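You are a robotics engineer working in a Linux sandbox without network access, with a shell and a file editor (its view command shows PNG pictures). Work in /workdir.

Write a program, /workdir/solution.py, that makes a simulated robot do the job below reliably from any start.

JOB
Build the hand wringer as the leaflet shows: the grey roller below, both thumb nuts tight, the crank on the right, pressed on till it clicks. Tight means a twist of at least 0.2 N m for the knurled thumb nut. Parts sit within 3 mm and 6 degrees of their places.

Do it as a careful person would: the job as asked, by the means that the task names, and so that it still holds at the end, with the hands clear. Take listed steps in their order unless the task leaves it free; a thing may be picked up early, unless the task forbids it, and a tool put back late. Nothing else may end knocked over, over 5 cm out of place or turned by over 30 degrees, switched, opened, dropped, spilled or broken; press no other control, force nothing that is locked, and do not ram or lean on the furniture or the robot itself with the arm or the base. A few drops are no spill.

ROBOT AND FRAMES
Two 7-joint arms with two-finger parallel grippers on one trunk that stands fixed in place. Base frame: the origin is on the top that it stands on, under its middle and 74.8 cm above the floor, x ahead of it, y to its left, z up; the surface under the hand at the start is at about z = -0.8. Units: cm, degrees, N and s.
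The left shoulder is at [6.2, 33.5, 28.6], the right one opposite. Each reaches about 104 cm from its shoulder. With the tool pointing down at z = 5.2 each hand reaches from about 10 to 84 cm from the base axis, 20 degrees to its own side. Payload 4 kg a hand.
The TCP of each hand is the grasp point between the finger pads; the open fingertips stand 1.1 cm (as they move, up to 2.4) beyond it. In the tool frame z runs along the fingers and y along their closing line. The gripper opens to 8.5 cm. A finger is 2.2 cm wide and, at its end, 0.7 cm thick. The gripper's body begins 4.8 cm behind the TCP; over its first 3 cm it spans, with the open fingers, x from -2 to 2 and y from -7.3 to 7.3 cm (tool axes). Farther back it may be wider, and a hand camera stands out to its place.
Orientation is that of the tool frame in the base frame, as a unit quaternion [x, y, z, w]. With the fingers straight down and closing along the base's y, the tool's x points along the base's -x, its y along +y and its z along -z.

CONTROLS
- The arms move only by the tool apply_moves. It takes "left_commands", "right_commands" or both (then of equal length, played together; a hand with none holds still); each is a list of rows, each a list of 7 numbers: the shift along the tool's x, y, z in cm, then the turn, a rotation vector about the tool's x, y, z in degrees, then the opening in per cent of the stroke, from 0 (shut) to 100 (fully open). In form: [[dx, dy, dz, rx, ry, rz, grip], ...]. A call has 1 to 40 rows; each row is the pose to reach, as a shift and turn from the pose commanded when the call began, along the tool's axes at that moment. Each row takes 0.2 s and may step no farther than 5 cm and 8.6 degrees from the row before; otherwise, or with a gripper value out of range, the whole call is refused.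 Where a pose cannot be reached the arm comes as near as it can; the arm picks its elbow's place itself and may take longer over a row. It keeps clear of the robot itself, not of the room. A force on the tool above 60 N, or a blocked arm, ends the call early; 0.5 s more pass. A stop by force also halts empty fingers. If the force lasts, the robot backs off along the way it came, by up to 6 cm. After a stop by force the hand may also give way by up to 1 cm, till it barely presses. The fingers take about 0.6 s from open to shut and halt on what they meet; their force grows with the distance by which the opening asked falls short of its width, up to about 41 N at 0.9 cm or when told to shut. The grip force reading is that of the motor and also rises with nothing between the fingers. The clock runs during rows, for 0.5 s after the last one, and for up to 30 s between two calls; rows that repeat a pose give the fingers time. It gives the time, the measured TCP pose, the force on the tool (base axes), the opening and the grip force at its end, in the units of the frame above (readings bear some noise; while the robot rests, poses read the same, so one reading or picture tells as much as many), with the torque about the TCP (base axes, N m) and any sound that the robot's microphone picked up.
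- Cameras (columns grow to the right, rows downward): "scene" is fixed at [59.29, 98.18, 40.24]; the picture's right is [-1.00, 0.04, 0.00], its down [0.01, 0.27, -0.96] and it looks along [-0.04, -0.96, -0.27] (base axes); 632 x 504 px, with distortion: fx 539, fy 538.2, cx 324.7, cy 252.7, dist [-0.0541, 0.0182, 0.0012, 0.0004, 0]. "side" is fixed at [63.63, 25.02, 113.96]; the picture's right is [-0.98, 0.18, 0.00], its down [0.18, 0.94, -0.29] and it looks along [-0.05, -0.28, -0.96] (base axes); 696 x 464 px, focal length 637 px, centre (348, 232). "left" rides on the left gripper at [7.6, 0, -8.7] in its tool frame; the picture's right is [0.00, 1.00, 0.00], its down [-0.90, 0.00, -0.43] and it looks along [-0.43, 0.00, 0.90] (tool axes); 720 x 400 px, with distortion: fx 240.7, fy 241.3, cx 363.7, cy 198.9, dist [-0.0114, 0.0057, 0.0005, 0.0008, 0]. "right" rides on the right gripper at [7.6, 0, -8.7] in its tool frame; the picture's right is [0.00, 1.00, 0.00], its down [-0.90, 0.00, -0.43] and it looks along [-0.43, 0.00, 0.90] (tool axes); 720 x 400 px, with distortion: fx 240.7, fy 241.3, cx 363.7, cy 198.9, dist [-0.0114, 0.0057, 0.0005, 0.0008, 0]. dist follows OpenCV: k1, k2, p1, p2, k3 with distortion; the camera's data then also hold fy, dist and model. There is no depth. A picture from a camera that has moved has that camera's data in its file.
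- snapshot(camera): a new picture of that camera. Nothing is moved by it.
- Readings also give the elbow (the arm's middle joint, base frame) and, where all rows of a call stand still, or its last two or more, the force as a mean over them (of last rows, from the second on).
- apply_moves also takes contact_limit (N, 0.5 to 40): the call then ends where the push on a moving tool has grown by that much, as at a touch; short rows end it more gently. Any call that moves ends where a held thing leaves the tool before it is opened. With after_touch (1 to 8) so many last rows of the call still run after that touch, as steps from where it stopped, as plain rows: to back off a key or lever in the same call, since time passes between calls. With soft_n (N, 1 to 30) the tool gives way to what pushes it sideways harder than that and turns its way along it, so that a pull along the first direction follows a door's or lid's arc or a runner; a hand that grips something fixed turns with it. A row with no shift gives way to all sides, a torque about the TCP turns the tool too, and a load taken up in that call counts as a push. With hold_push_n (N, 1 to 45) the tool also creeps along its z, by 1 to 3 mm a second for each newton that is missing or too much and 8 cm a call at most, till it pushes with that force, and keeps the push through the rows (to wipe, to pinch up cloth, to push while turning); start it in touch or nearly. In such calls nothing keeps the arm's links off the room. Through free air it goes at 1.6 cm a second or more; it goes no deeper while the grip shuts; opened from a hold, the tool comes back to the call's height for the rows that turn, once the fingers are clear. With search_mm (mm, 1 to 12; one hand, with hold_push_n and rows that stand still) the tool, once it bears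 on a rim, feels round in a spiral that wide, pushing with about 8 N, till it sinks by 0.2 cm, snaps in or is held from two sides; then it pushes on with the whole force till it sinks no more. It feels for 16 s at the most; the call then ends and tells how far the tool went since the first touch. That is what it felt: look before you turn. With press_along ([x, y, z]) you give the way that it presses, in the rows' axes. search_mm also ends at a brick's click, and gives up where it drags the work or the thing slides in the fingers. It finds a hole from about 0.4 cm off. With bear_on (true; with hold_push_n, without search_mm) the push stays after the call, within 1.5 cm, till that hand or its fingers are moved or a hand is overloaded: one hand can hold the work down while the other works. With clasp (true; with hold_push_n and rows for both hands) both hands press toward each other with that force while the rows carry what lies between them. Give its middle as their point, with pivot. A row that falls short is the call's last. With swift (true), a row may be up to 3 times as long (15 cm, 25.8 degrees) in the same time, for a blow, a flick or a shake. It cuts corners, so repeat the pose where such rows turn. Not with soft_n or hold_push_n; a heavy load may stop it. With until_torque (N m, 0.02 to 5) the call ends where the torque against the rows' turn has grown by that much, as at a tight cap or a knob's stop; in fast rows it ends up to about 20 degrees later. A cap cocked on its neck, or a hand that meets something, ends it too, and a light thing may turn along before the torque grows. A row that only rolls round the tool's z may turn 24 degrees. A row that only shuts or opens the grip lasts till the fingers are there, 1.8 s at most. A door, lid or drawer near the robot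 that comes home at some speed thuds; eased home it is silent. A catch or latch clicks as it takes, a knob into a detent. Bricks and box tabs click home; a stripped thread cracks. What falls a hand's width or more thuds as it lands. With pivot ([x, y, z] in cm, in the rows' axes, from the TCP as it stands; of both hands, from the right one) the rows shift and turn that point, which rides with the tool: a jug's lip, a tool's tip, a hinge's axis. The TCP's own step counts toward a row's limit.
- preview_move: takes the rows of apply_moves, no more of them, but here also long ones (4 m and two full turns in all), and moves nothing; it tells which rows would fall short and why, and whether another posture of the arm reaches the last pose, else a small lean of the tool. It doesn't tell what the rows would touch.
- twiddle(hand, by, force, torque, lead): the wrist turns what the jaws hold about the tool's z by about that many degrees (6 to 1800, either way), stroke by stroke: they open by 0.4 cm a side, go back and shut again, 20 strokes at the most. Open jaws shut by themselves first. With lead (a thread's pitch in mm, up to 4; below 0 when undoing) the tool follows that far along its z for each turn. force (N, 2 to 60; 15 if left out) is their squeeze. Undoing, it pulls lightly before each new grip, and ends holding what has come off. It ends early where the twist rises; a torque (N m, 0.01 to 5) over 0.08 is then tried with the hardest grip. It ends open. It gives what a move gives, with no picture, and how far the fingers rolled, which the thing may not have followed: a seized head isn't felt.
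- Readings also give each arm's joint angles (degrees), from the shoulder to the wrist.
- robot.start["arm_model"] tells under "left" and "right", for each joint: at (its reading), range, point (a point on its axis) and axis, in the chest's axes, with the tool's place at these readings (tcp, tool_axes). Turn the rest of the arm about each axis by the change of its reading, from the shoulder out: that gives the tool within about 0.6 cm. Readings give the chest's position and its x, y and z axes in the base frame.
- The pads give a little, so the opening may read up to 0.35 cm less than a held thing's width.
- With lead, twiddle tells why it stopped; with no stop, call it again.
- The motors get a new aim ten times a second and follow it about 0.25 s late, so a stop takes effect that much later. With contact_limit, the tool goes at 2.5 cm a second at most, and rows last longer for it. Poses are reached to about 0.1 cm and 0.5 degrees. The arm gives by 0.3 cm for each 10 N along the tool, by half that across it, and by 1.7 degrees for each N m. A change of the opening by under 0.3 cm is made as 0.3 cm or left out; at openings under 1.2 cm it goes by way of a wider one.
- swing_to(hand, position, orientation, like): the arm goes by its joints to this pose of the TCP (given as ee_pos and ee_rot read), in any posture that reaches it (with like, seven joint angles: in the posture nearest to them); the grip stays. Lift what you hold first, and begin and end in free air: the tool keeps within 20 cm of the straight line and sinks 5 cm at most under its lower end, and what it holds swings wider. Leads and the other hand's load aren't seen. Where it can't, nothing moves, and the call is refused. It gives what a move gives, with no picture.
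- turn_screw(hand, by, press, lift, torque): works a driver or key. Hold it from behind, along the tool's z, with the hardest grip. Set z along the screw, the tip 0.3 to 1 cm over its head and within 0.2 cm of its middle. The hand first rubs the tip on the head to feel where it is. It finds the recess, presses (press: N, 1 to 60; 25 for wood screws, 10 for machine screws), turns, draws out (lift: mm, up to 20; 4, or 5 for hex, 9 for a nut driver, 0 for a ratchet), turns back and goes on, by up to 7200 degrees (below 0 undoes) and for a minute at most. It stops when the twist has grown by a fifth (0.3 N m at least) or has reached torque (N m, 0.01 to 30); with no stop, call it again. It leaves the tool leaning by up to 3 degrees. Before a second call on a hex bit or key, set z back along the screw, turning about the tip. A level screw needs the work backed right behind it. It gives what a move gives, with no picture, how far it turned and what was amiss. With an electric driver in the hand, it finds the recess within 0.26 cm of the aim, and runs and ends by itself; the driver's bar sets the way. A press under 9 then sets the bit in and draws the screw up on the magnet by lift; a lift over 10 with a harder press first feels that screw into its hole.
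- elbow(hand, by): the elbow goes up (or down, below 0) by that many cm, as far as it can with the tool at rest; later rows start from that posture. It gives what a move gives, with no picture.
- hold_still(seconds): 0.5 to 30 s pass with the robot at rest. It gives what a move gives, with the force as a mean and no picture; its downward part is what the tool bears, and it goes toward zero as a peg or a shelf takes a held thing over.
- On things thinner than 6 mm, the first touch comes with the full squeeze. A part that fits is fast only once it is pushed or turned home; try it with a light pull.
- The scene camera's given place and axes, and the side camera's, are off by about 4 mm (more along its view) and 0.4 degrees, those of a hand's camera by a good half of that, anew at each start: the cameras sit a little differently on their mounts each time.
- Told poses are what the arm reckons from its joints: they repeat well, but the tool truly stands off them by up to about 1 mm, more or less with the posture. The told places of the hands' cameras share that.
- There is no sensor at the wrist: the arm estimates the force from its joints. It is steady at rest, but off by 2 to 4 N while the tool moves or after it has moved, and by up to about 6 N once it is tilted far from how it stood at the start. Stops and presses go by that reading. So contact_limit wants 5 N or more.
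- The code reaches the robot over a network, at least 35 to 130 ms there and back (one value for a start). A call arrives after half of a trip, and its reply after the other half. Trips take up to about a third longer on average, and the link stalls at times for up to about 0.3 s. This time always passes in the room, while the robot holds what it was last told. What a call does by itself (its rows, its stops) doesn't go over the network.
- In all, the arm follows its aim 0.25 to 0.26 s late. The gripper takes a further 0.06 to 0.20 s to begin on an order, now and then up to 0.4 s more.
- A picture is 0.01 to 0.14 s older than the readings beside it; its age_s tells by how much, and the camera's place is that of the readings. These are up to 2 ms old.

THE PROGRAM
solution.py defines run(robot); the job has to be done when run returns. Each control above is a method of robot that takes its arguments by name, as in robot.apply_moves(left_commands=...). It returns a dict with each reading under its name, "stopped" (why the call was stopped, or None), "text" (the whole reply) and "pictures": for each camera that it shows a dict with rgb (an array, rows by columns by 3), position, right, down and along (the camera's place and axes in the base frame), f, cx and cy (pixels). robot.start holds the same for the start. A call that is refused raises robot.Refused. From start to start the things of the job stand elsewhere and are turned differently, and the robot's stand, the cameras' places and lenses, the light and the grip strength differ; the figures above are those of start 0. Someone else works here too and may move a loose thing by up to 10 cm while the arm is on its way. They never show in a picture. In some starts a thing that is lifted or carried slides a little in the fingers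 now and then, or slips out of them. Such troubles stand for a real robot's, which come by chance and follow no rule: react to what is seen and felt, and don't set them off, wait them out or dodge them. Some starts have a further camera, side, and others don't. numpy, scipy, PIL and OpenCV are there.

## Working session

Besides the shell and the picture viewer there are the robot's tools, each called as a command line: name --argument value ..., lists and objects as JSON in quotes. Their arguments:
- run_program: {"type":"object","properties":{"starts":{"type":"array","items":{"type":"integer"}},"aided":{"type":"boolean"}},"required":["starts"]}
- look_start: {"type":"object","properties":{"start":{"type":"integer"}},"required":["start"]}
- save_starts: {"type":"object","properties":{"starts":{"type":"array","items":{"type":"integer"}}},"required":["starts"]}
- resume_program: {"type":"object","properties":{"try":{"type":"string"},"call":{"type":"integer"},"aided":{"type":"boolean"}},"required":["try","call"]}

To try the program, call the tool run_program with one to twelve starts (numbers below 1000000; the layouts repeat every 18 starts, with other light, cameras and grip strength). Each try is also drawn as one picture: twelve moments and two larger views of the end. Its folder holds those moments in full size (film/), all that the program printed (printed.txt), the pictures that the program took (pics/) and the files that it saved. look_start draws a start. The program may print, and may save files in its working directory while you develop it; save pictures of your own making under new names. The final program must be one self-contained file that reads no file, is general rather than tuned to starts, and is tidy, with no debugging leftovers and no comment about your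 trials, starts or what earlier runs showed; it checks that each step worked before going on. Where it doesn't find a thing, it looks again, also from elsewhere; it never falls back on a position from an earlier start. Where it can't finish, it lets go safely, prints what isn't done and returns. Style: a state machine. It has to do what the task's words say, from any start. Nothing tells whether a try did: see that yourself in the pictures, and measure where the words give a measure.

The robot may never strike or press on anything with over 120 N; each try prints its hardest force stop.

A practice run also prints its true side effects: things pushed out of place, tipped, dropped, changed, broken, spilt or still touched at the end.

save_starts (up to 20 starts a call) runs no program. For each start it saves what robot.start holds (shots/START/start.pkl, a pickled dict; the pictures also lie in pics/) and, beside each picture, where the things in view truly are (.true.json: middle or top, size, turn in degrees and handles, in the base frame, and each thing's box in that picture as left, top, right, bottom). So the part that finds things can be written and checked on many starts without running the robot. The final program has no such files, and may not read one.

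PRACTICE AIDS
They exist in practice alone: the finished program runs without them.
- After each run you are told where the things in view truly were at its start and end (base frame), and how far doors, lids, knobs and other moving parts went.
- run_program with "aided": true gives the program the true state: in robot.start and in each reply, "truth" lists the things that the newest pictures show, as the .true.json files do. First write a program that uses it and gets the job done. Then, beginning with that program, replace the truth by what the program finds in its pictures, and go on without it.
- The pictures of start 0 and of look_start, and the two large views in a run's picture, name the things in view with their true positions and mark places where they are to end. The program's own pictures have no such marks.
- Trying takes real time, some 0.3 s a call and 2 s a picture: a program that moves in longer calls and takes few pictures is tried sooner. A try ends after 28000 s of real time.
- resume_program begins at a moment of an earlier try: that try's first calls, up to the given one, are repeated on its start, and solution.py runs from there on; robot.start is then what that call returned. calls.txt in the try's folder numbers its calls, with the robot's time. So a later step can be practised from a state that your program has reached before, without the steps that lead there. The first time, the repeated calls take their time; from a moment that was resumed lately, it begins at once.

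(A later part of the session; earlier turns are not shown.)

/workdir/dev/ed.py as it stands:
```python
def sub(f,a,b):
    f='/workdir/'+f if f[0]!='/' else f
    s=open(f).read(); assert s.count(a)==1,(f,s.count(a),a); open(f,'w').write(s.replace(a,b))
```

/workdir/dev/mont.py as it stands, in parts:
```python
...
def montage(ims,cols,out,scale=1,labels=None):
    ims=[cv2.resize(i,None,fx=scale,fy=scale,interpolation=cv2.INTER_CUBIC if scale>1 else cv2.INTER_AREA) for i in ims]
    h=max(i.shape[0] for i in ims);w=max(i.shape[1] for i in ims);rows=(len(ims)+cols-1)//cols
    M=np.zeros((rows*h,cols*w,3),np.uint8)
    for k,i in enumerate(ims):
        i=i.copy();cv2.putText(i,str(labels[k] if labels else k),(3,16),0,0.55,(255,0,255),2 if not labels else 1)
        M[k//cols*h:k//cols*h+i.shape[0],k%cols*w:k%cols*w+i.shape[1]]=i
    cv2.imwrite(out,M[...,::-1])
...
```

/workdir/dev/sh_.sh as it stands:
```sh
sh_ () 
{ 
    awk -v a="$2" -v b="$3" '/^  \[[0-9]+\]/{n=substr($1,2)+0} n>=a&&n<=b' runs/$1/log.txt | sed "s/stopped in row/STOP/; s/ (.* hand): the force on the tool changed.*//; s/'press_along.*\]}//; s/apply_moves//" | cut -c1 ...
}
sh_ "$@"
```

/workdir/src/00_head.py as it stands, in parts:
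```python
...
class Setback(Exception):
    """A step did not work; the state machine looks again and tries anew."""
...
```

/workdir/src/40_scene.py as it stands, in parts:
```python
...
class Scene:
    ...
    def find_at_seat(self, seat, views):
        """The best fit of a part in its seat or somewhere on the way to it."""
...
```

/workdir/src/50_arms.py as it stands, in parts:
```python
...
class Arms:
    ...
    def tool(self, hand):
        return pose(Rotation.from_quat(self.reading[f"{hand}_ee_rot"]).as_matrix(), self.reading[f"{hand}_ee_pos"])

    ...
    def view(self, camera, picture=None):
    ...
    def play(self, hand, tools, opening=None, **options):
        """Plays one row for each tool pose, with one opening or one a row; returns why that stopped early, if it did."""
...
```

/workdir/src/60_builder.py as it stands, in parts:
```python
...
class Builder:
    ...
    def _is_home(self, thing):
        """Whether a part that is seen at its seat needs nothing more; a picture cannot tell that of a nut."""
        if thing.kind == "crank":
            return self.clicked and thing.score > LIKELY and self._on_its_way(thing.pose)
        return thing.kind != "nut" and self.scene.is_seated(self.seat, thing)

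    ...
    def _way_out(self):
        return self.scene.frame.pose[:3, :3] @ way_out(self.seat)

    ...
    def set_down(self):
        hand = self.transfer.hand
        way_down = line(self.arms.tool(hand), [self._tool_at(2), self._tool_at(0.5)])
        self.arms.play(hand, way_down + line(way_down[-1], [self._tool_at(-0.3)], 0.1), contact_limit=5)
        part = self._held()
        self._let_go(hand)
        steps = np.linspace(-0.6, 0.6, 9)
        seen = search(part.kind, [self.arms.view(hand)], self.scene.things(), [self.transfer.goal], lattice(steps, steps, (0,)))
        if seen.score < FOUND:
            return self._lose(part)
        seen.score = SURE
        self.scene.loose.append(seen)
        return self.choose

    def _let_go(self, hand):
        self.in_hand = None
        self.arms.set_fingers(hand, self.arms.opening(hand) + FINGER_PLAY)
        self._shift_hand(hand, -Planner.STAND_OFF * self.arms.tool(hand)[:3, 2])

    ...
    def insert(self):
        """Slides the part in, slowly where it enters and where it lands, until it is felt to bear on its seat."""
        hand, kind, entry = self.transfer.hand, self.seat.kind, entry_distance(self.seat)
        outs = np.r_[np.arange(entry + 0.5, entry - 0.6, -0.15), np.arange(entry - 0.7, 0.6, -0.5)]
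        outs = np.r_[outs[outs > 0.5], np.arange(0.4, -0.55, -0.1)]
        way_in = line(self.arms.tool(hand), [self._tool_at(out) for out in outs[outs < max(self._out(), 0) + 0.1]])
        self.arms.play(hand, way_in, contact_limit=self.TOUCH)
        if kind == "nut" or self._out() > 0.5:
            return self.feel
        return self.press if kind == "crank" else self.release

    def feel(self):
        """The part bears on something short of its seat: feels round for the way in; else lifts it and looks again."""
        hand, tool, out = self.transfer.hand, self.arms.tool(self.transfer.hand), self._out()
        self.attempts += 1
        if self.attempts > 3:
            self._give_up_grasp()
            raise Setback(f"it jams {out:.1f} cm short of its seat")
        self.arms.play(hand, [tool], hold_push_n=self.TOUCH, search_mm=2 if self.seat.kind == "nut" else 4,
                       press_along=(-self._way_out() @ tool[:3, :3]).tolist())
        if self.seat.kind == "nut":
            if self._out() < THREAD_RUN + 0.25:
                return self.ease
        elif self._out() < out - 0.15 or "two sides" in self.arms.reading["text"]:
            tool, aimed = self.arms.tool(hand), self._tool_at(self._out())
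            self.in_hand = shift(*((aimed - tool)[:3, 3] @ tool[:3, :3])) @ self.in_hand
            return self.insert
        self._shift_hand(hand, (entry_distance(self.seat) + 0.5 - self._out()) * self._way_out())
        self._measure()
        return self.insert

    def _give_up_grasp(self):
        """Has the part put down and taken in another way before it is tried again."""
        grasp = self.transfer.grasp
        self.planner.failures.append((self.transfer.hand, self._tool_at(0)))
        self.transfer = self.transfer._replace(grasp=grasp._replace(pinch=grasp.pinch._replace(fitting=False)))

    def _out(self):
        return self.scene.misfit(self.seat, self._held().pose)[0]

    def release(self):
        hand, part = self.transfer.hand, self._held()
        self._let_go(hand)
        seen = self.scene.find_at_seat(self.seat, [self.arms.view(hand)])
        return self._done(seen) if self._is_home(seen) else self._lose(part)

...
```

```bash
cd /workdir && cat > dev/t.py <<'EOF'
from ed import sub
f='src/60_builder.py'
sub(f,'''        if kind == "nut" or self._out() > 0.5:
            return self.feel
        return self.press if kind == "crank" else self.release
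''','''        if kind != "nut" and self._out() < 0.5:
            return self.press if kind == "crank" else self.release
        if kind not in ("nut", "crank") and self._out() < 2 and self._is_home(self._seen_at_seat()):
            return self.release
        return self.feel

    def _seen_at_seat(self):
        return self.scene.find_at_seat(self.seat, [self.arms.view(self.transfer.hand)])
''')
sub(f,'''        hand, tool, out = self.transfer.hand, self.arms.tool(self.transfer.hand), self._out()
        self.attempts += 1
        if self.attempts > 3:
            self._give_up_grasp()
            raise Setback(f"it jams {out:.1f} cm short of its seat")
        self.arms.play(hand, [tool], hold_push_n=self.TOUCH, search_mm=2 if self.seat.kind == "nut" else 4,
                       press_along=(-self._way_out() @ tool[:3, :3]).tolist())
        if self.seat.kind == "nut":
            if self._out() < THREAD_RUN + 0.25:
                return self.ease
        elif self._out() < out - 0.15 or "two sides" in self.arms.reading["text"]:
''','''        hand, tool, out, nut = self.transfer.hand, self.arms.tool(self.transfer.hand), self._out(), self.seat.kind == "nut"
        self.arms.play(hand, [tool], hold_push_n=self.TOUCH, search_mm=2 if nut else 4,
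                       press_along=(-self._way_out() @ tool[:3, :3]).tolist())
        if nut and self._out() < THREAD_RUN + 0.25:
            return self.ease
        sunk = not nut and self._out() < out - 0.15
        self.attempts += not sunk
        if self.attempts > 2:
            self._give_up_grasp()
            raise Setback(f"it jams {out:.1f} cm short of its seat")
        if sunk or (not nut and "two sides" in self.arms.reading["text"]):
''')
sub(f,'''        self._let_go(hand)
        seen = self.scene.find_at_seat(self.seat, [self.arms.view(hand)])
        return self._done''','''        self._let_go(hand)
        seen = self._seen_at_seat()
        return self._done''')
sub(f,'''        seen = self.scene.find_at_seat(self.seat, [self.arms.view(hand)])
        angle''','''        seen = self._seen_at_seat()
        angle''')
EOF
cd dev && python3 t.py; cd ..; bash dev/sh_.sh 041_start123 0 110 | grep -v "search frame\|fit frame" | cut -c1-170 | head -150
```

```text
  [0] find_frame t=0 cpu=1 
  [0] first_survey t=0 cpu=2 
    identify yellow roller 0.81 err[-0.06  0.11 -0.03] tilt0/90 yaw0.3 at[33.  31.2  2.9] lean0
    identify grey roller 0.73 err[ 0.07  0.05 -0.02] tilt0/90 yaw0.3 at[71.9  6.3  2.9] lean0
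    identify bar 0.76 err[ 0.   -0.03 -0.05] tilt0/0 yaw-0.3 at[63.9 -6.8  2. ] lean0
    identify crank 0.81 err[-0.05  0.06 -0.05] tilt86/88 yaw-0.1 at[15.7 20.3  2. ] lean86
    identify liner 0.71 err[-0.    0.01 -0.04] tilt0/0 yaw0.4 at[57.8  1.1  5. ] lean0
    identify liner 0.61 err[-0.06  0.03  0.  ] tilt0/0 yaw-0.6 at[73.2 12.2  5. ] lean0
    identify block 0.75 err[-0.09 -0.13  0.38] tilt0/0 yaw1.2 at[58.1 23.8  2.9] lean0
    identify block 0.74 err[-0.07  0.1  -0.03] tilt0/0 yaw-0.1 at[28.5 26.9  3.4] lean0
    identify nut 0.90 err[-0.01  0.02 -0.01] tilt0/0 yaw-15.6 at[56.6 15.3  1.7] lean0
    identify nut 0.83 err[ 0.05  0.07 -0.01] tilt0/0 yaw-36.6 at[50.2 26.8  1.7] lean0
    identify spring 0.67 err[-0.06  0.06 -0.05] tilt0/0 yaw1.4 at[27.1 22.   2. ] lean0
    identify spring 0.71 err[-0.07  0.08 -0.05] tilt0/0 yaw32.4 at[27.  17.3  1.9] lean0
  [18] choose t=32 cpu=31 
  [18] inspect t=32 cpu=31 
  [31] choose t=101 cpu=92 
  [31] survey t=101 cpu=92 
    identify yellow roller 0.80 err[-0.03  0.1  -0.02] tilt0/90 yaw0.3 at[33.1 31.2  2.9] lean0
    identify grey roller 0.74 err[ 0.   -0.01  0.  ] tilt0/90 yaw0.2 at[71.9  6.4  2.9] lean0
    identify bar 0.74 err[ 0.01  0.01 -0.07] tilt0/0 yaw-0.2 at[63.9 -6.8  2. ] lean0
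    identify crank 0.79 err[-0.03  0.09 -0.01] tilt86/88 yaw-0.2 at[15.8 20.3  2. ] lean86
    identify liner 0.72 err[-0.    0.02 -0.02] tilt0/0 yaw0.1 at[57.8  1.1  5. ] lean0
    identify liner 0.55 err[ 0.04  0.05 -0.  ] tilt81/81 yaw0.1 at[79.9 10.9  2.3] lean81
    identify liner 0.57 err[0.03 0.02 0.02] tilt81/81 yaw-0.0 at[79.9 10.8  2.3] lean81
    identify block 0.72 err[-0.02  0.03  0.12] tilt2/0 yaw0.4 at[58.2 23.9  2.6] lean2
    identify block 0.70 err[-0.01  0.06  0.16] tilt1/0 yaw-0.3 at[28.6 26.9  3.6] lean1
    identify nut 0.85 err[-0.02  0.01 -0.02] tilt0/0 yaw-15.6 at[56.6 15.3  1.7] lean0
    identify nut 0.80 err[ 0.03  0.08 -0.01] tilt0/0 yaw-36.6 at[50.2 26.8  1.7] lean0
    identify spring 0.57 err[-0.01 -0.04  0.1 ] tilt2/0 yaw1.4 at[27.2 21.9  2.1] lean2
    identify spring 0.58 err[ 0.04 -0.06  0.11] tilt9/0 yaw32.6 at[27.1 17.1  2.1] lean9
    identify spring 0.46 err[ 29.95 -15.38   0.16] tilt45/0 yaw17.4 at[57.   1.8  2.2] lean45
    identify spring 0.55 err[ 31.13 -16.36  -0.29] tilt82/0 yaw15.2 at[58.2  0.8  1.7] lean82
  [48] choose t=162 cpu=209 
  [48] inspect t=162 cpu=209 
    identify liner 0.62 err[ 0.02  0.04 -0.1 ] tilt81/81 yaw0.1 at[79.9 10.8  2.2] lean81
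  [52] choose t=197 cpu=222 
  [52] inspect t=197 cpu=222 
    identify spring 0.61 err[-0.08  0.07 -0.04] tilt0/0 yaw32.4 at[27.  17.3  2. ] lean0
    identify spring 0.60 err[-0.13  0.07  0.03] tilt3/0 yaw-23.5 at[27.  17.3  2. ] lean3
  [56] choose t=219 cpu=235 
  [56] inspect t=219 cpu=235 
    identify spring 0.60 err[-0.02  0.08 -0.05] tilt0/0 yaw1.4 at[27.2 22.   2. ] lean0
    identify spring 0.51 err[-0.08  0.1  -0.06] tilt0/0 yaw32.4 at[27.  17.3  1.9] lean0
    identify spring 0.58 err[-0.02  0.09 -0.03] tilt1/0 yaw9.9 at[27.2 22.   2. ] lean1
    identify spring 0.56 err[-0.03  0.09 -0.03] tilt1/0 yaw-42.0 at[27.2 22.   2. ] lean1
  [60] choose t=239 cpu=260 
== left liner: left cost 1.9 fitting True lean 0>0 w2.3
  [60] approach t=239 cpu=268 
    search liner 0.72 err[ 0.03 -0.03 -0.  ] tilt0/0 yaw0.0
  [63] grip t=281 cpu=268 
      #64  left {'contact_limit': 8.0} F[-1.6, 3.0, 0.6] M[-0.34, -0.21, 0.05] o4.27 p[57.9, 1.06, 9.38] 
  [65] lift t=286 cpu=268 
  [66] carry_over t=287 cpu=268 
    search liner 0.73 err[0.05 0.07 0.03] tilt1/1 yaw-0.4
    search liner 0.74 err[0.06 0.08 0.06] tilt1/1 yaw-0.3
  [68] align t=291 cpu=269 [15.75  0.17  0.52]
      #69  left {'contact_limit': 8.0} F[-0.3, 0.3, 0.8] M[-0.17, 0.05, 0.01] o2.28 p[52.81, 2.7, 23.79] 
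    search liner 0.72 err[0.07 0.05 0.04] tilt0/0 yaw0.3
    search liner 0.72 err[0.09 0.08 0.09] tilt0/0 yaw0.4
  [70] insert t=293 cpu=269 [12.24  0.1   0.24]
      #71  left {'contact_limit': 8.0} F[-2.7, 0.4, 7.8] M[0.07, 0.03, -0.1] o2.28 p[52.93, 2.63, 11.6] 
  [71] release t=302 cpu=269 [0.05 0.11 0.34]
    search liner 0.57 err[-0.03 -0.01  0.02] tilt0/0 yaw-0.1
    search liner 0.70 err[0.1  0.16 0.51] tilt1/0 yaw0.1
  [74] inspect t=304 cpu=269 
    search liner 0.77 err[-0.03  0.   -0.06] tilt1/0 yaw0.0
    search liner 0.79 err[-0.04 -0.07  0.01] tilt0/0 yaw0.0
  [78] choose t=311 cpu=270 
== right liner: left cost 20.3 fitting False lean 55>45 w2.3
  [78] approach t=311 cpu=278 
    search liner 0.83 err[ 0.04  0.06 -0.04] tilt81/81 yaw0.2
  [80] grip t=324 cpu=278 
      #81  left {'contact_limit': 8.0} F[1.0, 3.8, 1.0] M[-0.3, 0.14, 0.06] o4.27 p[80.45, 9.51, 3.65] 
  [82] lift t=329 cpu=278 
  [83] carry_over t=331 cpu=279 
    search liner 0.74 err[-0.05 -0.03  0.25] tilt90/91 yaw-0.2
    search liner 0.71 err[-0.07 -0.09  0.48] tilt96/91 yaw-0.1
  [85] set_down t=337 cpu=279 
      #86  left {'contact_limit': 5} F[-1.7, 1.7, 0.6] M[0.11, -0.22, -0.26] o2.33 p[53.02, 18.64, 3.91] STOP 8
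    search liner 0.84 err[-0.02 -0.04 -0.02] tilt90/90 yaw0.4
  [89] choose t=343 cpu=279 
== right liner: left cost 5.3 fitting True lean 30>60 w2.3
  [89] approach t=343 cpu=279 
    search liner 0.84 err[-0.03  0.04  0.01] tilt91/90 yaw0.3
  [91] grip t=358 cpu=287 
      #92  left {'contact_limit': 8.0} F[-1.6, 3.4, 1.6] M[-0.44, -0.18, 0.42] o4.32 p[54.17, 20.4, 3.95] 
  [93] lift t=363 cpu=287 
  [94] carry_over t=364 cpu=287 
    search liner 0.52 err[0.08 0.08 0.02] tilt0/0 yaw-0.4
    search liner 0.51 err[0.1  0.11 0.02] tilt2/0 yaw-0.5
  [96] align t=370 cpu=288 [15.49  1.15  3.66]
      #97  left {'contact_limit': 8.0} F[-1.4, 0.7, 0.2] M[-0.09, -0.13, 0.22] o2.28 p[38.24, 14.81, 24.27] STOP 2
right liner: it touched something over its seat
  [97] recover t=373 cpu=288 [13.46  0.11  0.42]
  [98] replan t=374 cpu=288 [15.63  0.09  0.47]
  [98] carry_over t=374 cpu=288 
    search liner 0.55 err[ 0.    0.09 -0.04] tilt1/0 yaw-0.1
    search liner 0.51 err[ 0.03  0.13 -0.55] tilt0/0 yaw-0.1
  [100] align t=375 cpu=288 [15.56  1.04  3.11]
      #101  left {'contact_limit': 8.0} F[-1.9, 1.9, 0.4] M[-0.46, -0.16, 0.66] o2.28 p[37.63, 14.05, 23.06] 
    search liner 0.53 err[0.04 0.07 0.01] tilt1/0 yaw-0.2
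    search liner 0.53 err[0.06 0.1  0.01] tilt0/0 yaw-0.2
  [102] insert t=377 cpu=289 [12.34  0.18  0.72]
      #103  left {'contact_limit': 8.0} F[-1.5, 2.2, 1.1] M[-0.39, -0.14, 0.51] o2.28 p[37.57, 13.98, 10.84] STOP 38
  [103] release t=386 cpu=289 [0.13 0.   0.16]
    search liner 0.66 err[ 0.01 -0.01 -0.1 ] tilt1/0 yaw0.7
    search liner 0.67 err[-0.01 -0.   -0.06] tilt1/0 yaw-0.0
  [106] choose t=388 cpu=289 
== grey roller: left cost 5.4 fitting True lean 15>19 w4.0
  [106] approach t=388 cpu=289 
    search grey roller 0.80 err[-0.04 -0.    0.03] tilt0/90 yaw0.2
  [108] grip t=393 cpu=290 
      #109  left {'contact_limit': 8.0} F[0.1, 1.4, -0.1] M[-0.24, 0.01, -0.03] o6.0 p[73.21, 5.57, 4.23] 
  [110] lift t=398 cpu=290 
```

```bash
cd /workdir && ls runs/041_start123 runs/041_start123/pics | head -60; sed -n 17,34p runs/041_start123/calls.txt | cut -c1-200; sed -n 94,103p runs/041_start123/calls.txt | cut -c1-250; cat runs/041_start123/printed.txt | tail -20
```

```text
runs/041_start123:
calls.txt
film
film.png
log.txt
ov
pics
printed.txt
solution.py
st018_choose.pkl
st018_inspect.pkl
st031_choose.pkl
st048_choose.pkl
st048_inspect.pkl
st052_choose.pkl
st052_inspect.pkl
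st056_choose.pkl
st056_inspect.pkl
st060_choose.pkl
st074_inspect.pkl
st078_choose.pkl
st089_choose.pkl
st097_recover.pkl
st098_replan.pkl
st106_choose.pkl
st119_choose.pkl
st132_choose.pkl
st145_choose.pkl
st159_choose.pkl
st172_choose.pkl
st185_choose.pkl
st192_recover.pkl
st194_inspect.pkl
st198_choose.pkl
st203_recover.pkl
st206_inspect.pkl
st210_choose.pkl
st222_inspect.pkl
st226_choose.pkl
st239_choose.pkl

runs/041_start123/pics:
000_left.json
000_left.png
000_right.json
000_right.png
000_scene.json
000_scene.png
000_side.json
000_side.png
004_left.json
004_left.png
006_left.json
006_left.png
009_left.json
009_left.png
011_left.json
011_left.png
015_right.json
015_right.png
17 31.9 s apply_moves
18 32.0 s snapshot
19 65.0 s apply_moves
20 69.8 s apply_moves
21 69.8 s snapshot
22 73.4 s apply_moves
23 73.5 s snapshot
24 90.0 s apply_moves
25 90.0 s snapshot
26 92.8 s apply_moves
27 92.9 s snapshot
28 96.4 s apply_moves
29 96.5 s snapshot
30 100.7 s apply_moves
31 100.7 s snapshot
32 133.6 s apply_moves
33 133.7 s snapshot
34 135.3 s apply_moves
94 364.2 s apply_moves
95 370.3 s apply_moves
96 370.4 s snapshot
97 372.9 s apply_moves
98 373.8 s apply_moves
99 374.9 s apply_moves
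100 374.9 s snapshot
101 377.3 s apply_moves
102 377.4 s snapshot
103 385.9 s apply_moves
right liner: it touched something over its seat
top bar: the left arm fell short by 19.4 cm: stopped in row 5 (left hand): the held thing left the tool; the commanded pose is now the measured one
top bar: the fingers did not close on it as expected
Traceback (most recent call last):
AttributeError: 'Builder' object has no attribute '_wrist'. Did you mean: '_twist'?
```

```bash
cd /workdir && cat src/50_arms.py src/58_scout.py
```

```text
# ---------------------------------------------------------------- moving the arms

DOWN = turn("y", 180)
AT_REST = {hand: shift(22, side * 50, 42) @ turn("z", 180) @ DOWN for hand, side in zip(HANDS, (1, -1))}
NO_SPHERES = np.zeros((0, 4))


def other(hand):
    return HANDS[1 - HANDS.index(hand)]


class Arms:
    """The robot's two arms and its cameras: readings, straight moves and planned travel."""

    MARGIN = 1.5

    def __init__(self, robot):
        self.robot, self.reading = robot, robot.start
        chest = pose(np.array(robot.start["chest axes"]).T, robot.start["chest position"])
        self.kinematics = {hand: Kinematics(robot.start["arm_model"][hand], chest) for hand in HANDS}
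        self.asked = {hand: FULL_OPENING for hand in HANDS}
        self.corrections = {camera: np.eye(4) for camera in (*HANDS, "scene", "side")}
        self.gains = {camera: np.ones(3) for camera in self.corrections}
        self.mounts = {hand: self._camera_on_tool(hand, robot.start["pictures"][hand]) for hand in HANDS}
        self.random = np.random.default_rng(0)

    def tool(self, hand):
        return pose(Rotation.from_quat(self.reading[f"{hand}_ee_rot"]).as_matrix(), self.reading[f"{hand}_ee_pos"])

    def joints(self, hand):
        return np.array(self.reading[f"{hand}_joint angles"])

    def opening(self, hand):
        return self.reading[f"{hand}_opening"]

    def force(self, hand):
        return np.array(self.reading[f"{hand}_force"])

    def body(self, hand, joints=None):
        """A few large spheres (x, y, z, radius) over an arm, as it stands or with other joint angles."""
        coarse = np.array([(0, -3.5, -2, 4.5), (0, 3.5, -2, 4.5), (0, 0, -8, 7.5), (5, 0, -13, 7), (0, 0, -23, 5.5)])
        (centres,), radii = self.kinematics[hand].spheres(self.joints(hand) if joints is None else joints, coarse)
        return np.c_[centres, radii]

    def _camera_on_tool(self, hand, picture):
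        return carry(inverse(self.tool(hand)), picture["position"])

    def _snapshot(self, camera):
        """A picture; a hand's camera takes it anew while its arm is still on the move."""
        for _ in range(6):
            picture = self.robot.snapshot(camera=camera)["pictures"][camera]
            if camera not in HANDS or np.linalg.norm(self._camera_on_tool(camera, picture) - self.mounts[camera]) < 0.13:
                break
            self.call("hold_still", seconds=0.7)
        return picture

    def view(self, camera, picture=None):
        view = View(camera, picture or self._snapshot(camera), self.corrections[camera], self.gains[camera])
        for hand in HANDS:
            if hand == camera:
                view.mask_gripper(self.tool(hand), self.opening(hand))
            else:
                (centres,), radii = self.kinematics[hand].spheres(self.joints(hand), hand_spheres(self.opening(hand)))
                view.mask_spheres(centres, radii)
        return view

    def call(self, control, **arguments):
        """Runs one of the robot's controls; returns why it stopped early, if it did."""
        try:
            self.reading = getattr(self.robot, control)(**arguments)
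        except self.robot.Refused as refusal:
            raise Setback(f"{control} was refused: {refusal}") from refusal
        return self.reading["stopped"]

    def play(self, hand, tools, opening=None, **options):
        """Plays one row for each tool pose, with one opening or one a row; returns why that stopped early, if it did."""
        openings = np.clip(np.resize(self.asked[hand] if opening is None else opening, len(tools)), 0, FULL_OPENING)
        self.asked[hand] = openings[-1]
        for first in range(0, len(tools), 40):
            steps = inverse(tools[first - 1] if first else self.tool(hand)) @ np.array(tools[first:first + 40])
            rows = np.c_[steps[:, :3, 3], np.degrees(rotation_vector(steps)), 100 * openings[first:first + 40] / FULL_OPENING]
            stopped = self.call("apply_moves", **{f"{hand}_commands": rows.round(4).tolist()}, **options)
            distance, angle = apart(self.tool(hand), tools[first + len(steps) - 1])
            if stopped or ("out of reach" in self.reading["text"] and (distance > 0.4 or angle > 2)):
                return stopped or "out of reach"
        return None

    def move(self, hand, *ends, step=4.5, **options):
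        return self.play(hand, line(self.tool(hand), ends, step), **options)

    def nudge_both(self, offsets):
        """Shifts the two hands at once, each by its small offset, with the fingers shut."""
        rows = {f"{hand}_commands": [[*(share * offset @ self.tool(hand)[:3, :3]), 0, 0, 0, 0] for share in (0.3, 0.7, 1, 1)]
                for hand, offset in offsets.items()}
        return self.call("apply_moves", **rows)

    def set_fingers(self, hand, opening):
        return self.play(hand, [self.tool(hand)], opening)

    def travel(self, hand, goal, obstacles, on_tool, then=(), opening=None):
        """Takes the tool to the goal round the obstacles, in a posture that can go on through the poses of then."""
        merit, tools, postures = -np.inf, None, None
        for route in self._routes(hand, goal, obstacles, on_tool, line(goal, then, 2.0)):
            if route[0] > merit:
                merit, tools, postures = route
            if merit >= self.MARGIN:
                break
        if postures is None:
            raise Setback(f"there is no clear way for the {hand} arm")
        if tools is None:
            self.play(hand, [self.tool(hand)], opening)
            for joints, tool in zip(postures, self.kinematics[hand].forward(postures)[0]):
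                if self.call("swing_to", hand=hand, position=tool[:3, 3].tolist(), like=joints.tolist(),
                             orientation=Rotation.from_matrix(tool[:3, :3]).as_quat().tolist()):
                    raise Setback(f"the {hand} arm was stopped: {self.reading['stopped']}")
            tools = line(self.tool(hand), [goal])
        stopped = self.play(hand, [*tools, goal], opening)
        distance, angle = apart(self.tool(hand), goal)
        if stopped or distance > 0.8 or angle > 3:
            raise Setback(f"the {hand} arm fell short by {distance:.1f} cm: {stopped or 'out of reach'}")

    def _routes(self, hand, goal, obstacles, on_tool, then):
        """Ways as (merit, tool poses, postures); without tool poses where rows would lead to a poor posture."""
        kinematics, start = self.kinematics[hand], self.joints(hand)
        (ends,), (awkward,) = kinematics.postures(goal)
        slack = kinematics.slack(ends)
        costs = awkward + np.abs(ends - start).max(axis=1) / 120 + np.maximum(15 - slack, 0) / 4
        for index in [i for i in np.argsort(costs) if slack[i] > 0][:6]:
            onward = kinematics.follow(ends[index], [goal, *then])
            if onward is None or obstacles.clearance(*kinematics.spheres(onward, NO_SPHERES)).min() < 0.3:
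                continue
            for corners in self._detours(kinematics, start, onward[0]):
                path = np.vstack([np.linspace(a, b, int(np.abs(b - a).max()) + 2) for a, b in itertools.pairwise(corners)])
                margin = self._margin(kinematics, path, obstacles, on_tool, (0, -1))
                if margin < 0.4:
                    continue
                tools = self._rows(self.tool(hand), kinematics.forward(path)[0], goal)
                taken = kinematics.follow(start, tools + then)
                postures = np.array([b for a, b in itertools.pairwise(corners) if b is not a])
                if taken is not None and self._margin(kinematics, [start, *taken], obstacles, NO_SPHERES, (0,)) > 0.3:
                    yield margin, tools, postures
                yield margin - 1, None, postures
                if margin >= self.MARGIN:
                    break

    def _detours(self, kinematics, start, end):
        """Rows of postures from start to end: straight, then over ever greater heights, then by random ways."""
        yield [start, end]
        for height in (14, 17.5, 21, 24.5, 28, 32, 37, 42):
            raised = [self._raised(kinematics, joints, height) for joints in (start, end)]
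            yield [start, *raised, end]
        for _ in range(30):
            height = self.random.uniform(15, 40)
            raised = [self._raised(kinematics, joints, height) for joints in (start, end)]
            middle = np.mean(raised, axis=0) + self.random.normal(0, [25, 20, 15, 20, 15, 20, 40])
            if kinematics.slack(middle) > 5:
                yield [start, raised[0], middle, raised[1], end]

    @staticmethod
    def _raised(kinematics, joints, height):
        """The posture with the tool lifted to a height, drawn in toward the shoulder as far as that needs."""
        tool = kinematics.forward(joints)[0][0]
        lift = height - tool[2, 3]
        inward = unit((kinematics.shoulder - tool[:3, 3]) * [1, 1, 0])
        for pull in (0, 0.25, 0.5, 1.0) if lift > 0 else ():
            taken = kinematics.follow(joints, line(tool, [shift(*(lift * (UP + pull * inward))) @ tool], 8))
            if taken is not None and kinematics.slack(taken[-1]) > 3:
                return taken[-1]
        return joints

    def _margin(self, kinematics, path, obstacles, on_tool, ends):
        """The gap that a path keeps; it may shrink toward the given ends, where the hand is meant to be near things."""
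        centres, radii = kinematics.spheres(path, on_tool)
        gaps = obstacles.clearance(centres, radii, self.MARGIN + 0.2)
        excused = [gaps[end] - 0.15 + 0.15 * np.linalg.norm(centres[:, 0] - centres[end, 0], axis=1) for end in ends]
        return gaps[gaps < np.min(excused, axis=0)].min(initial=self.MARGIN)

    @staticmethod
    def _rows(start, tools, goal):
        """Thins a dense path out to the longest steps that a row allows."""
        kept = [start]
        for tool, following in zip(tools, [*tools[1:], goal]):
            distance, angle = apart(kept[-1], following)
            if distance > 4.8 or angle > 8.4:
                kept.append(tool)
        return line(start, [*kept[1:], goal], 4.9, 8.5)



# ---------------------------------------------------------------- getting about and looking round

class Scout:
    """Takes one arm at a time through the scene, with the other out of the way, and picks places to look from."""

    def __init__(self, scene, arms, planner):
        self.scene, self.arms, self.planner = scene, arms, planner
        self.samples = {hand: arms.view(hand, arms.robot.start["pictures"][hand]) for hand in HANDS}

    def obstacles(self, hand, unknown_parts=False):
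        boxes = self.scene.ground() + self.scene.unexplored() + [(self.scene.board.pose, (52, 25, 8.5))] * unknown_parts
        return Obstacles(self.scene.things(), boxes, self.arms.body(other(hand)))

    def go(self, hand, goal, opening=None, load=NO_SPHERES, then=(), unknown_parts=False):
        """Travels to a tool pose; one that cannot be reached is avoided from then on."""
        on_tool = np.vstack([hand_spheres(width) for width in (self.arms.opening(hand), opening) if width is not None])
        try:
            self.arms.travel(hand, goal, self.obstacles(hand, unknown_parts), np.vstack([on_tool, load]), then, opening)
        except Setback:
            self.planner.failures.append((hand, then[0] if then else goal))
            raise

    def rest(self, hand):
        if apart(self.arms.tool(hand), AT_REST[hand])[0] > 2:
            self.go(hand, AT_REST[hand])

    def survey(self):
        """Pictures of the whole board and the table round it."""
        board = self.scene.board.pose
        points = carry(board, lattice(np.arange(-50, 45, 4), np.arange(-20, 24, 4), (1,)))
        tools = [board @ shift(x, y, z) @ turn("z", yaw) @ DOWN @ turn("y", tilt) for x, y, z, yaw, tilt
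                 in lattice(np.arange(-40, 41, 10), (-14, -4, 6), (19, 26), np.arange(0, 360, 45), (0, 18))]
        wanted = np.ones(len(points))
        return [view for hand in HANDS for view in self._look_over(hand, np.array(tools), points, wanted, 4, 32)]

    def inspect(self, centre, radius):
        """Close pictures of what lies round a point, from several sides."""
        ring = lathe("z", [(0, radius), (0, radius / 2), (2, 0)], centre, sides=8)
        tools = np.array([shift(*centre) @ turn("z", yaw) @ DOWN @ turn("y", tilt) @ shift(-3, 0, -back) for yaw, tilt, back
                          in lattice(np.arange(0, 360, 20), (-30, -10, 10, 30, 50), (8 + radius / 2, 12 + radius / 2))])
        hand = max(HANDS, key=lambda hand: (self.planner.strain(hand, tools) < 2).mean()
                   + 0.25 * (apart(self.arms.tool(hand), AT_REST[hand])[0] > 2))
        return self._look_over(hand, tools, ring, np.ones(len(ring)), 2 if radius < 6 else 4, 22)

    def _look_over(self, hand, tools, points, wanted, count, near):
        """Takes each picture from where it shows the most of the points that are still wanted."""
        self.rest(other(hand))
        sample, views = self.samples[hand], []
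        costs = self.planner.strain(hand, tools) + self.arms.random.uniform(0, 0.5, len(tools))
        usable = costs < 3
        usable[usable] = self.obstacles(hand, near > 25).tool_clearance(tools[usable], hand_spheres(FULL_OPENING)) > 2
        tools, costs = tools[usable], costs[usable]
        postures = self.arms.kinematics[hand].postures(tools)[0][:, 0]
        eyes = np.array([sample.moved_to(tool).pose[:3, 3] for tool in tools])

        def shown(index, things=()):
            sharpness = np.minimum(1, (near / np.linalg.norm(points - eyes[index], axis=1)) ** 2)
            return in_sight(sample.moved_to(tools[index]), points, things) * sharpness

        gains = np.array([shown(index) for index in range(len(tools))])
        for _ in range(min(count + 3, len(tools))):
            effort = 0.02 * costs + np.abs(postures - self.arms.joints(hand)).max(axis=1) / 2500
            leading = np.argsort(effort - gains @ wanted / wanted.sum())[:25]
            gains[leading] = [shown(index, self.scene.things()) for index in leading]
            index = leading[(effort - gains @ wanted / wanted.sum())[leading].argmin()]
            costs[np.linalg.norm(eyes - eyes[index], axis=1) < 12] += 10
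            try:
                self.go(hand, tools[index], FULL_OPENING, unknown_parts=near > 25)
            except Setback as setback:
                print(f"looking from elsewhere: {setback}")
                continue
            wanted *= 1 - 0.6 * gains[index]
            views.append(self.arms.view(hand))
            if len(views) == count:
                break
        if not views:
            raise Setback(f"the {hand} arm found no place to look from")
        return views
```

```bash
cd /workdir && ls runs/041_start123/pics | grep png | sed -n 1,24p | tr '\n' ' '; cat dev/mont.py; cd dev; python3 mont.py 041_start123 "18 21 23 25 27 29" 2 0.9
```

```text
000_left.png 000_right.png 000_scene.png 000_side.png 004_left.png 006_left.png 009_left.png 011_left.png 015_right.png 018_right.png 020_right.png 023_right.png 027_left.png 030_left.png 033_left.png 035_left.png 038_left.png 040_left.png 043_left.png 045_left.png 047_left.png 050_left.png 054_right.png 056_right.png import sys,pickle,numpy as np,cv2
def montage(ims,cols,out,scale=1,labels=None):
    ims=[cv2.resize(i,None,fx=scale,fy=scale,interpolation=cv2.INTER_CUBIC if scale>1 else cv2.INTER_AREA) for i in ims]
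    h=max(i.shape[0] for i in ims);w=max(i.shape[1] for i in ims);rows=(len(ims)+cols-1)//cols
    M=np.zeros((rows*h,cols*w,3),np.uint8)
    for k,i in enumerate(ims):
        i=i.copy();cv2.putText(i,str(labels[k] if labels else k),(3,16),0,0.55,(255,0,255),2 if not labels else 1)
        M[k//cols*h:k//cols*h+i.shape[0],k%cols*w:k%cols*w+i.shape[1]]=i
    cv2.imwrite(out,M[...,::-1])
if __name__=='__main__':
    import glob
    L=pickle.load(open(glob.glob(f'/workdir/runs/{int(sys.argv[1]):03d}_*')[0]+'/log.pkl','rb'))
    idx=list(eval(sys.argv[2]));cols=int(sys.argv[3]);sc=float(sys.argv[4])
    c=eval(sys.argv[5]) if len(sys.argv)>5 else (0,0,2000,2000)
    montage([L[i]['rgb'][c[1]:c[3],c[0]:c[2]] for i in idx],cols,'/workdir/v/a.png',sc,[str(i) for i in idx])Traceback (most recent call last):
  File "/workdir/dev/mont.py", line 12, in <module>
    L=pickle.load(open(glob.glob(f'/workdir/runs/{int(sys.argv[1]):03d}_*')[0]+'/log.pkl','rb'))
                                                  ~~~^^^^^^^^^^^^^
ValueError: invalid literal for int() with base 10: '041_start123'
```

View /workdir/v/a.png

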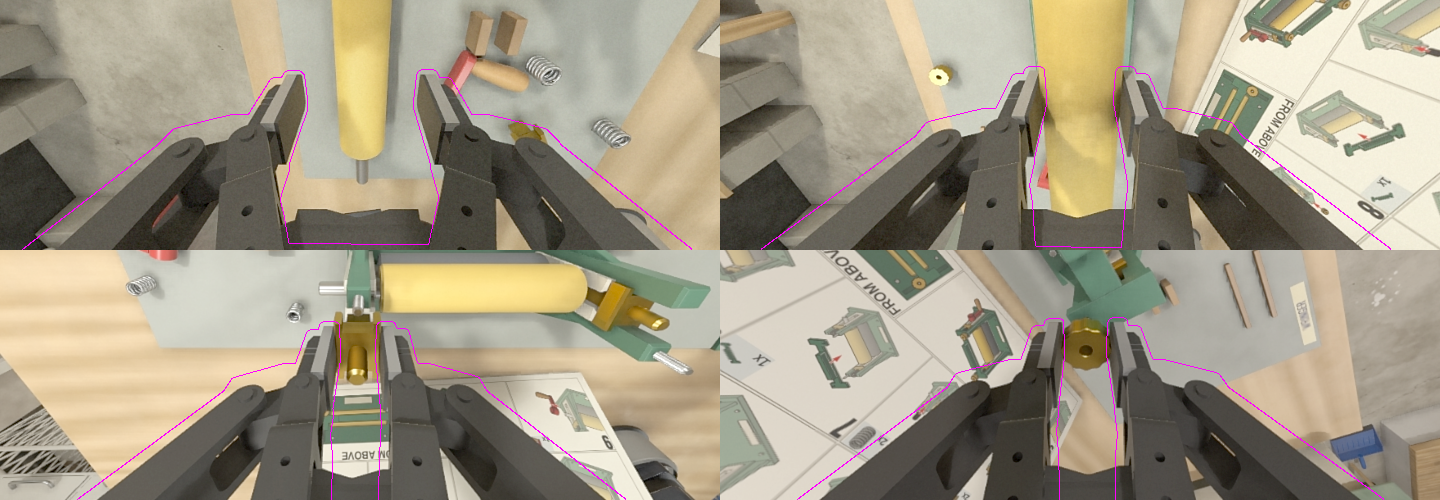

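```bash
cd /workdir && cat > dev/pm.py <<'EOF'
"""pm.py RUN cols scale name name ... -> v/a.png of pics"""
import sys,cv2
from mont import montage
r,cols,sc,*n=sys.argv[1:]
montage([cv2.imread(f'/workdir/runs/{r}/pics/{k}.png')[...,::-1] for k in n],int(cols),'/workdir/v/a.png',float(sc),n)
EOF
cd dev; python3 pm.py 041_start123 2 0.9 000_side 020_right 023_right 027_left 030_left 033_left; cat ../runs/041_start123/pics/020_right.json | head -c 600
```

```text
{"position": [17.72, 26.91, 30.83], "right": [0.9777, 0.2098, -0.001], "down": [0.2081, -0.9692, 0.1316], "along": [0.0266, -0.1289, -0.9913], "f": 240.7, "cx": 363.7, "cy": 198.9, "fy": 241.3, "dist": [-0.0114, 0.0057, 0.0005, 0.0008, 0], "model": "radial", "age_s": 0.088}
```

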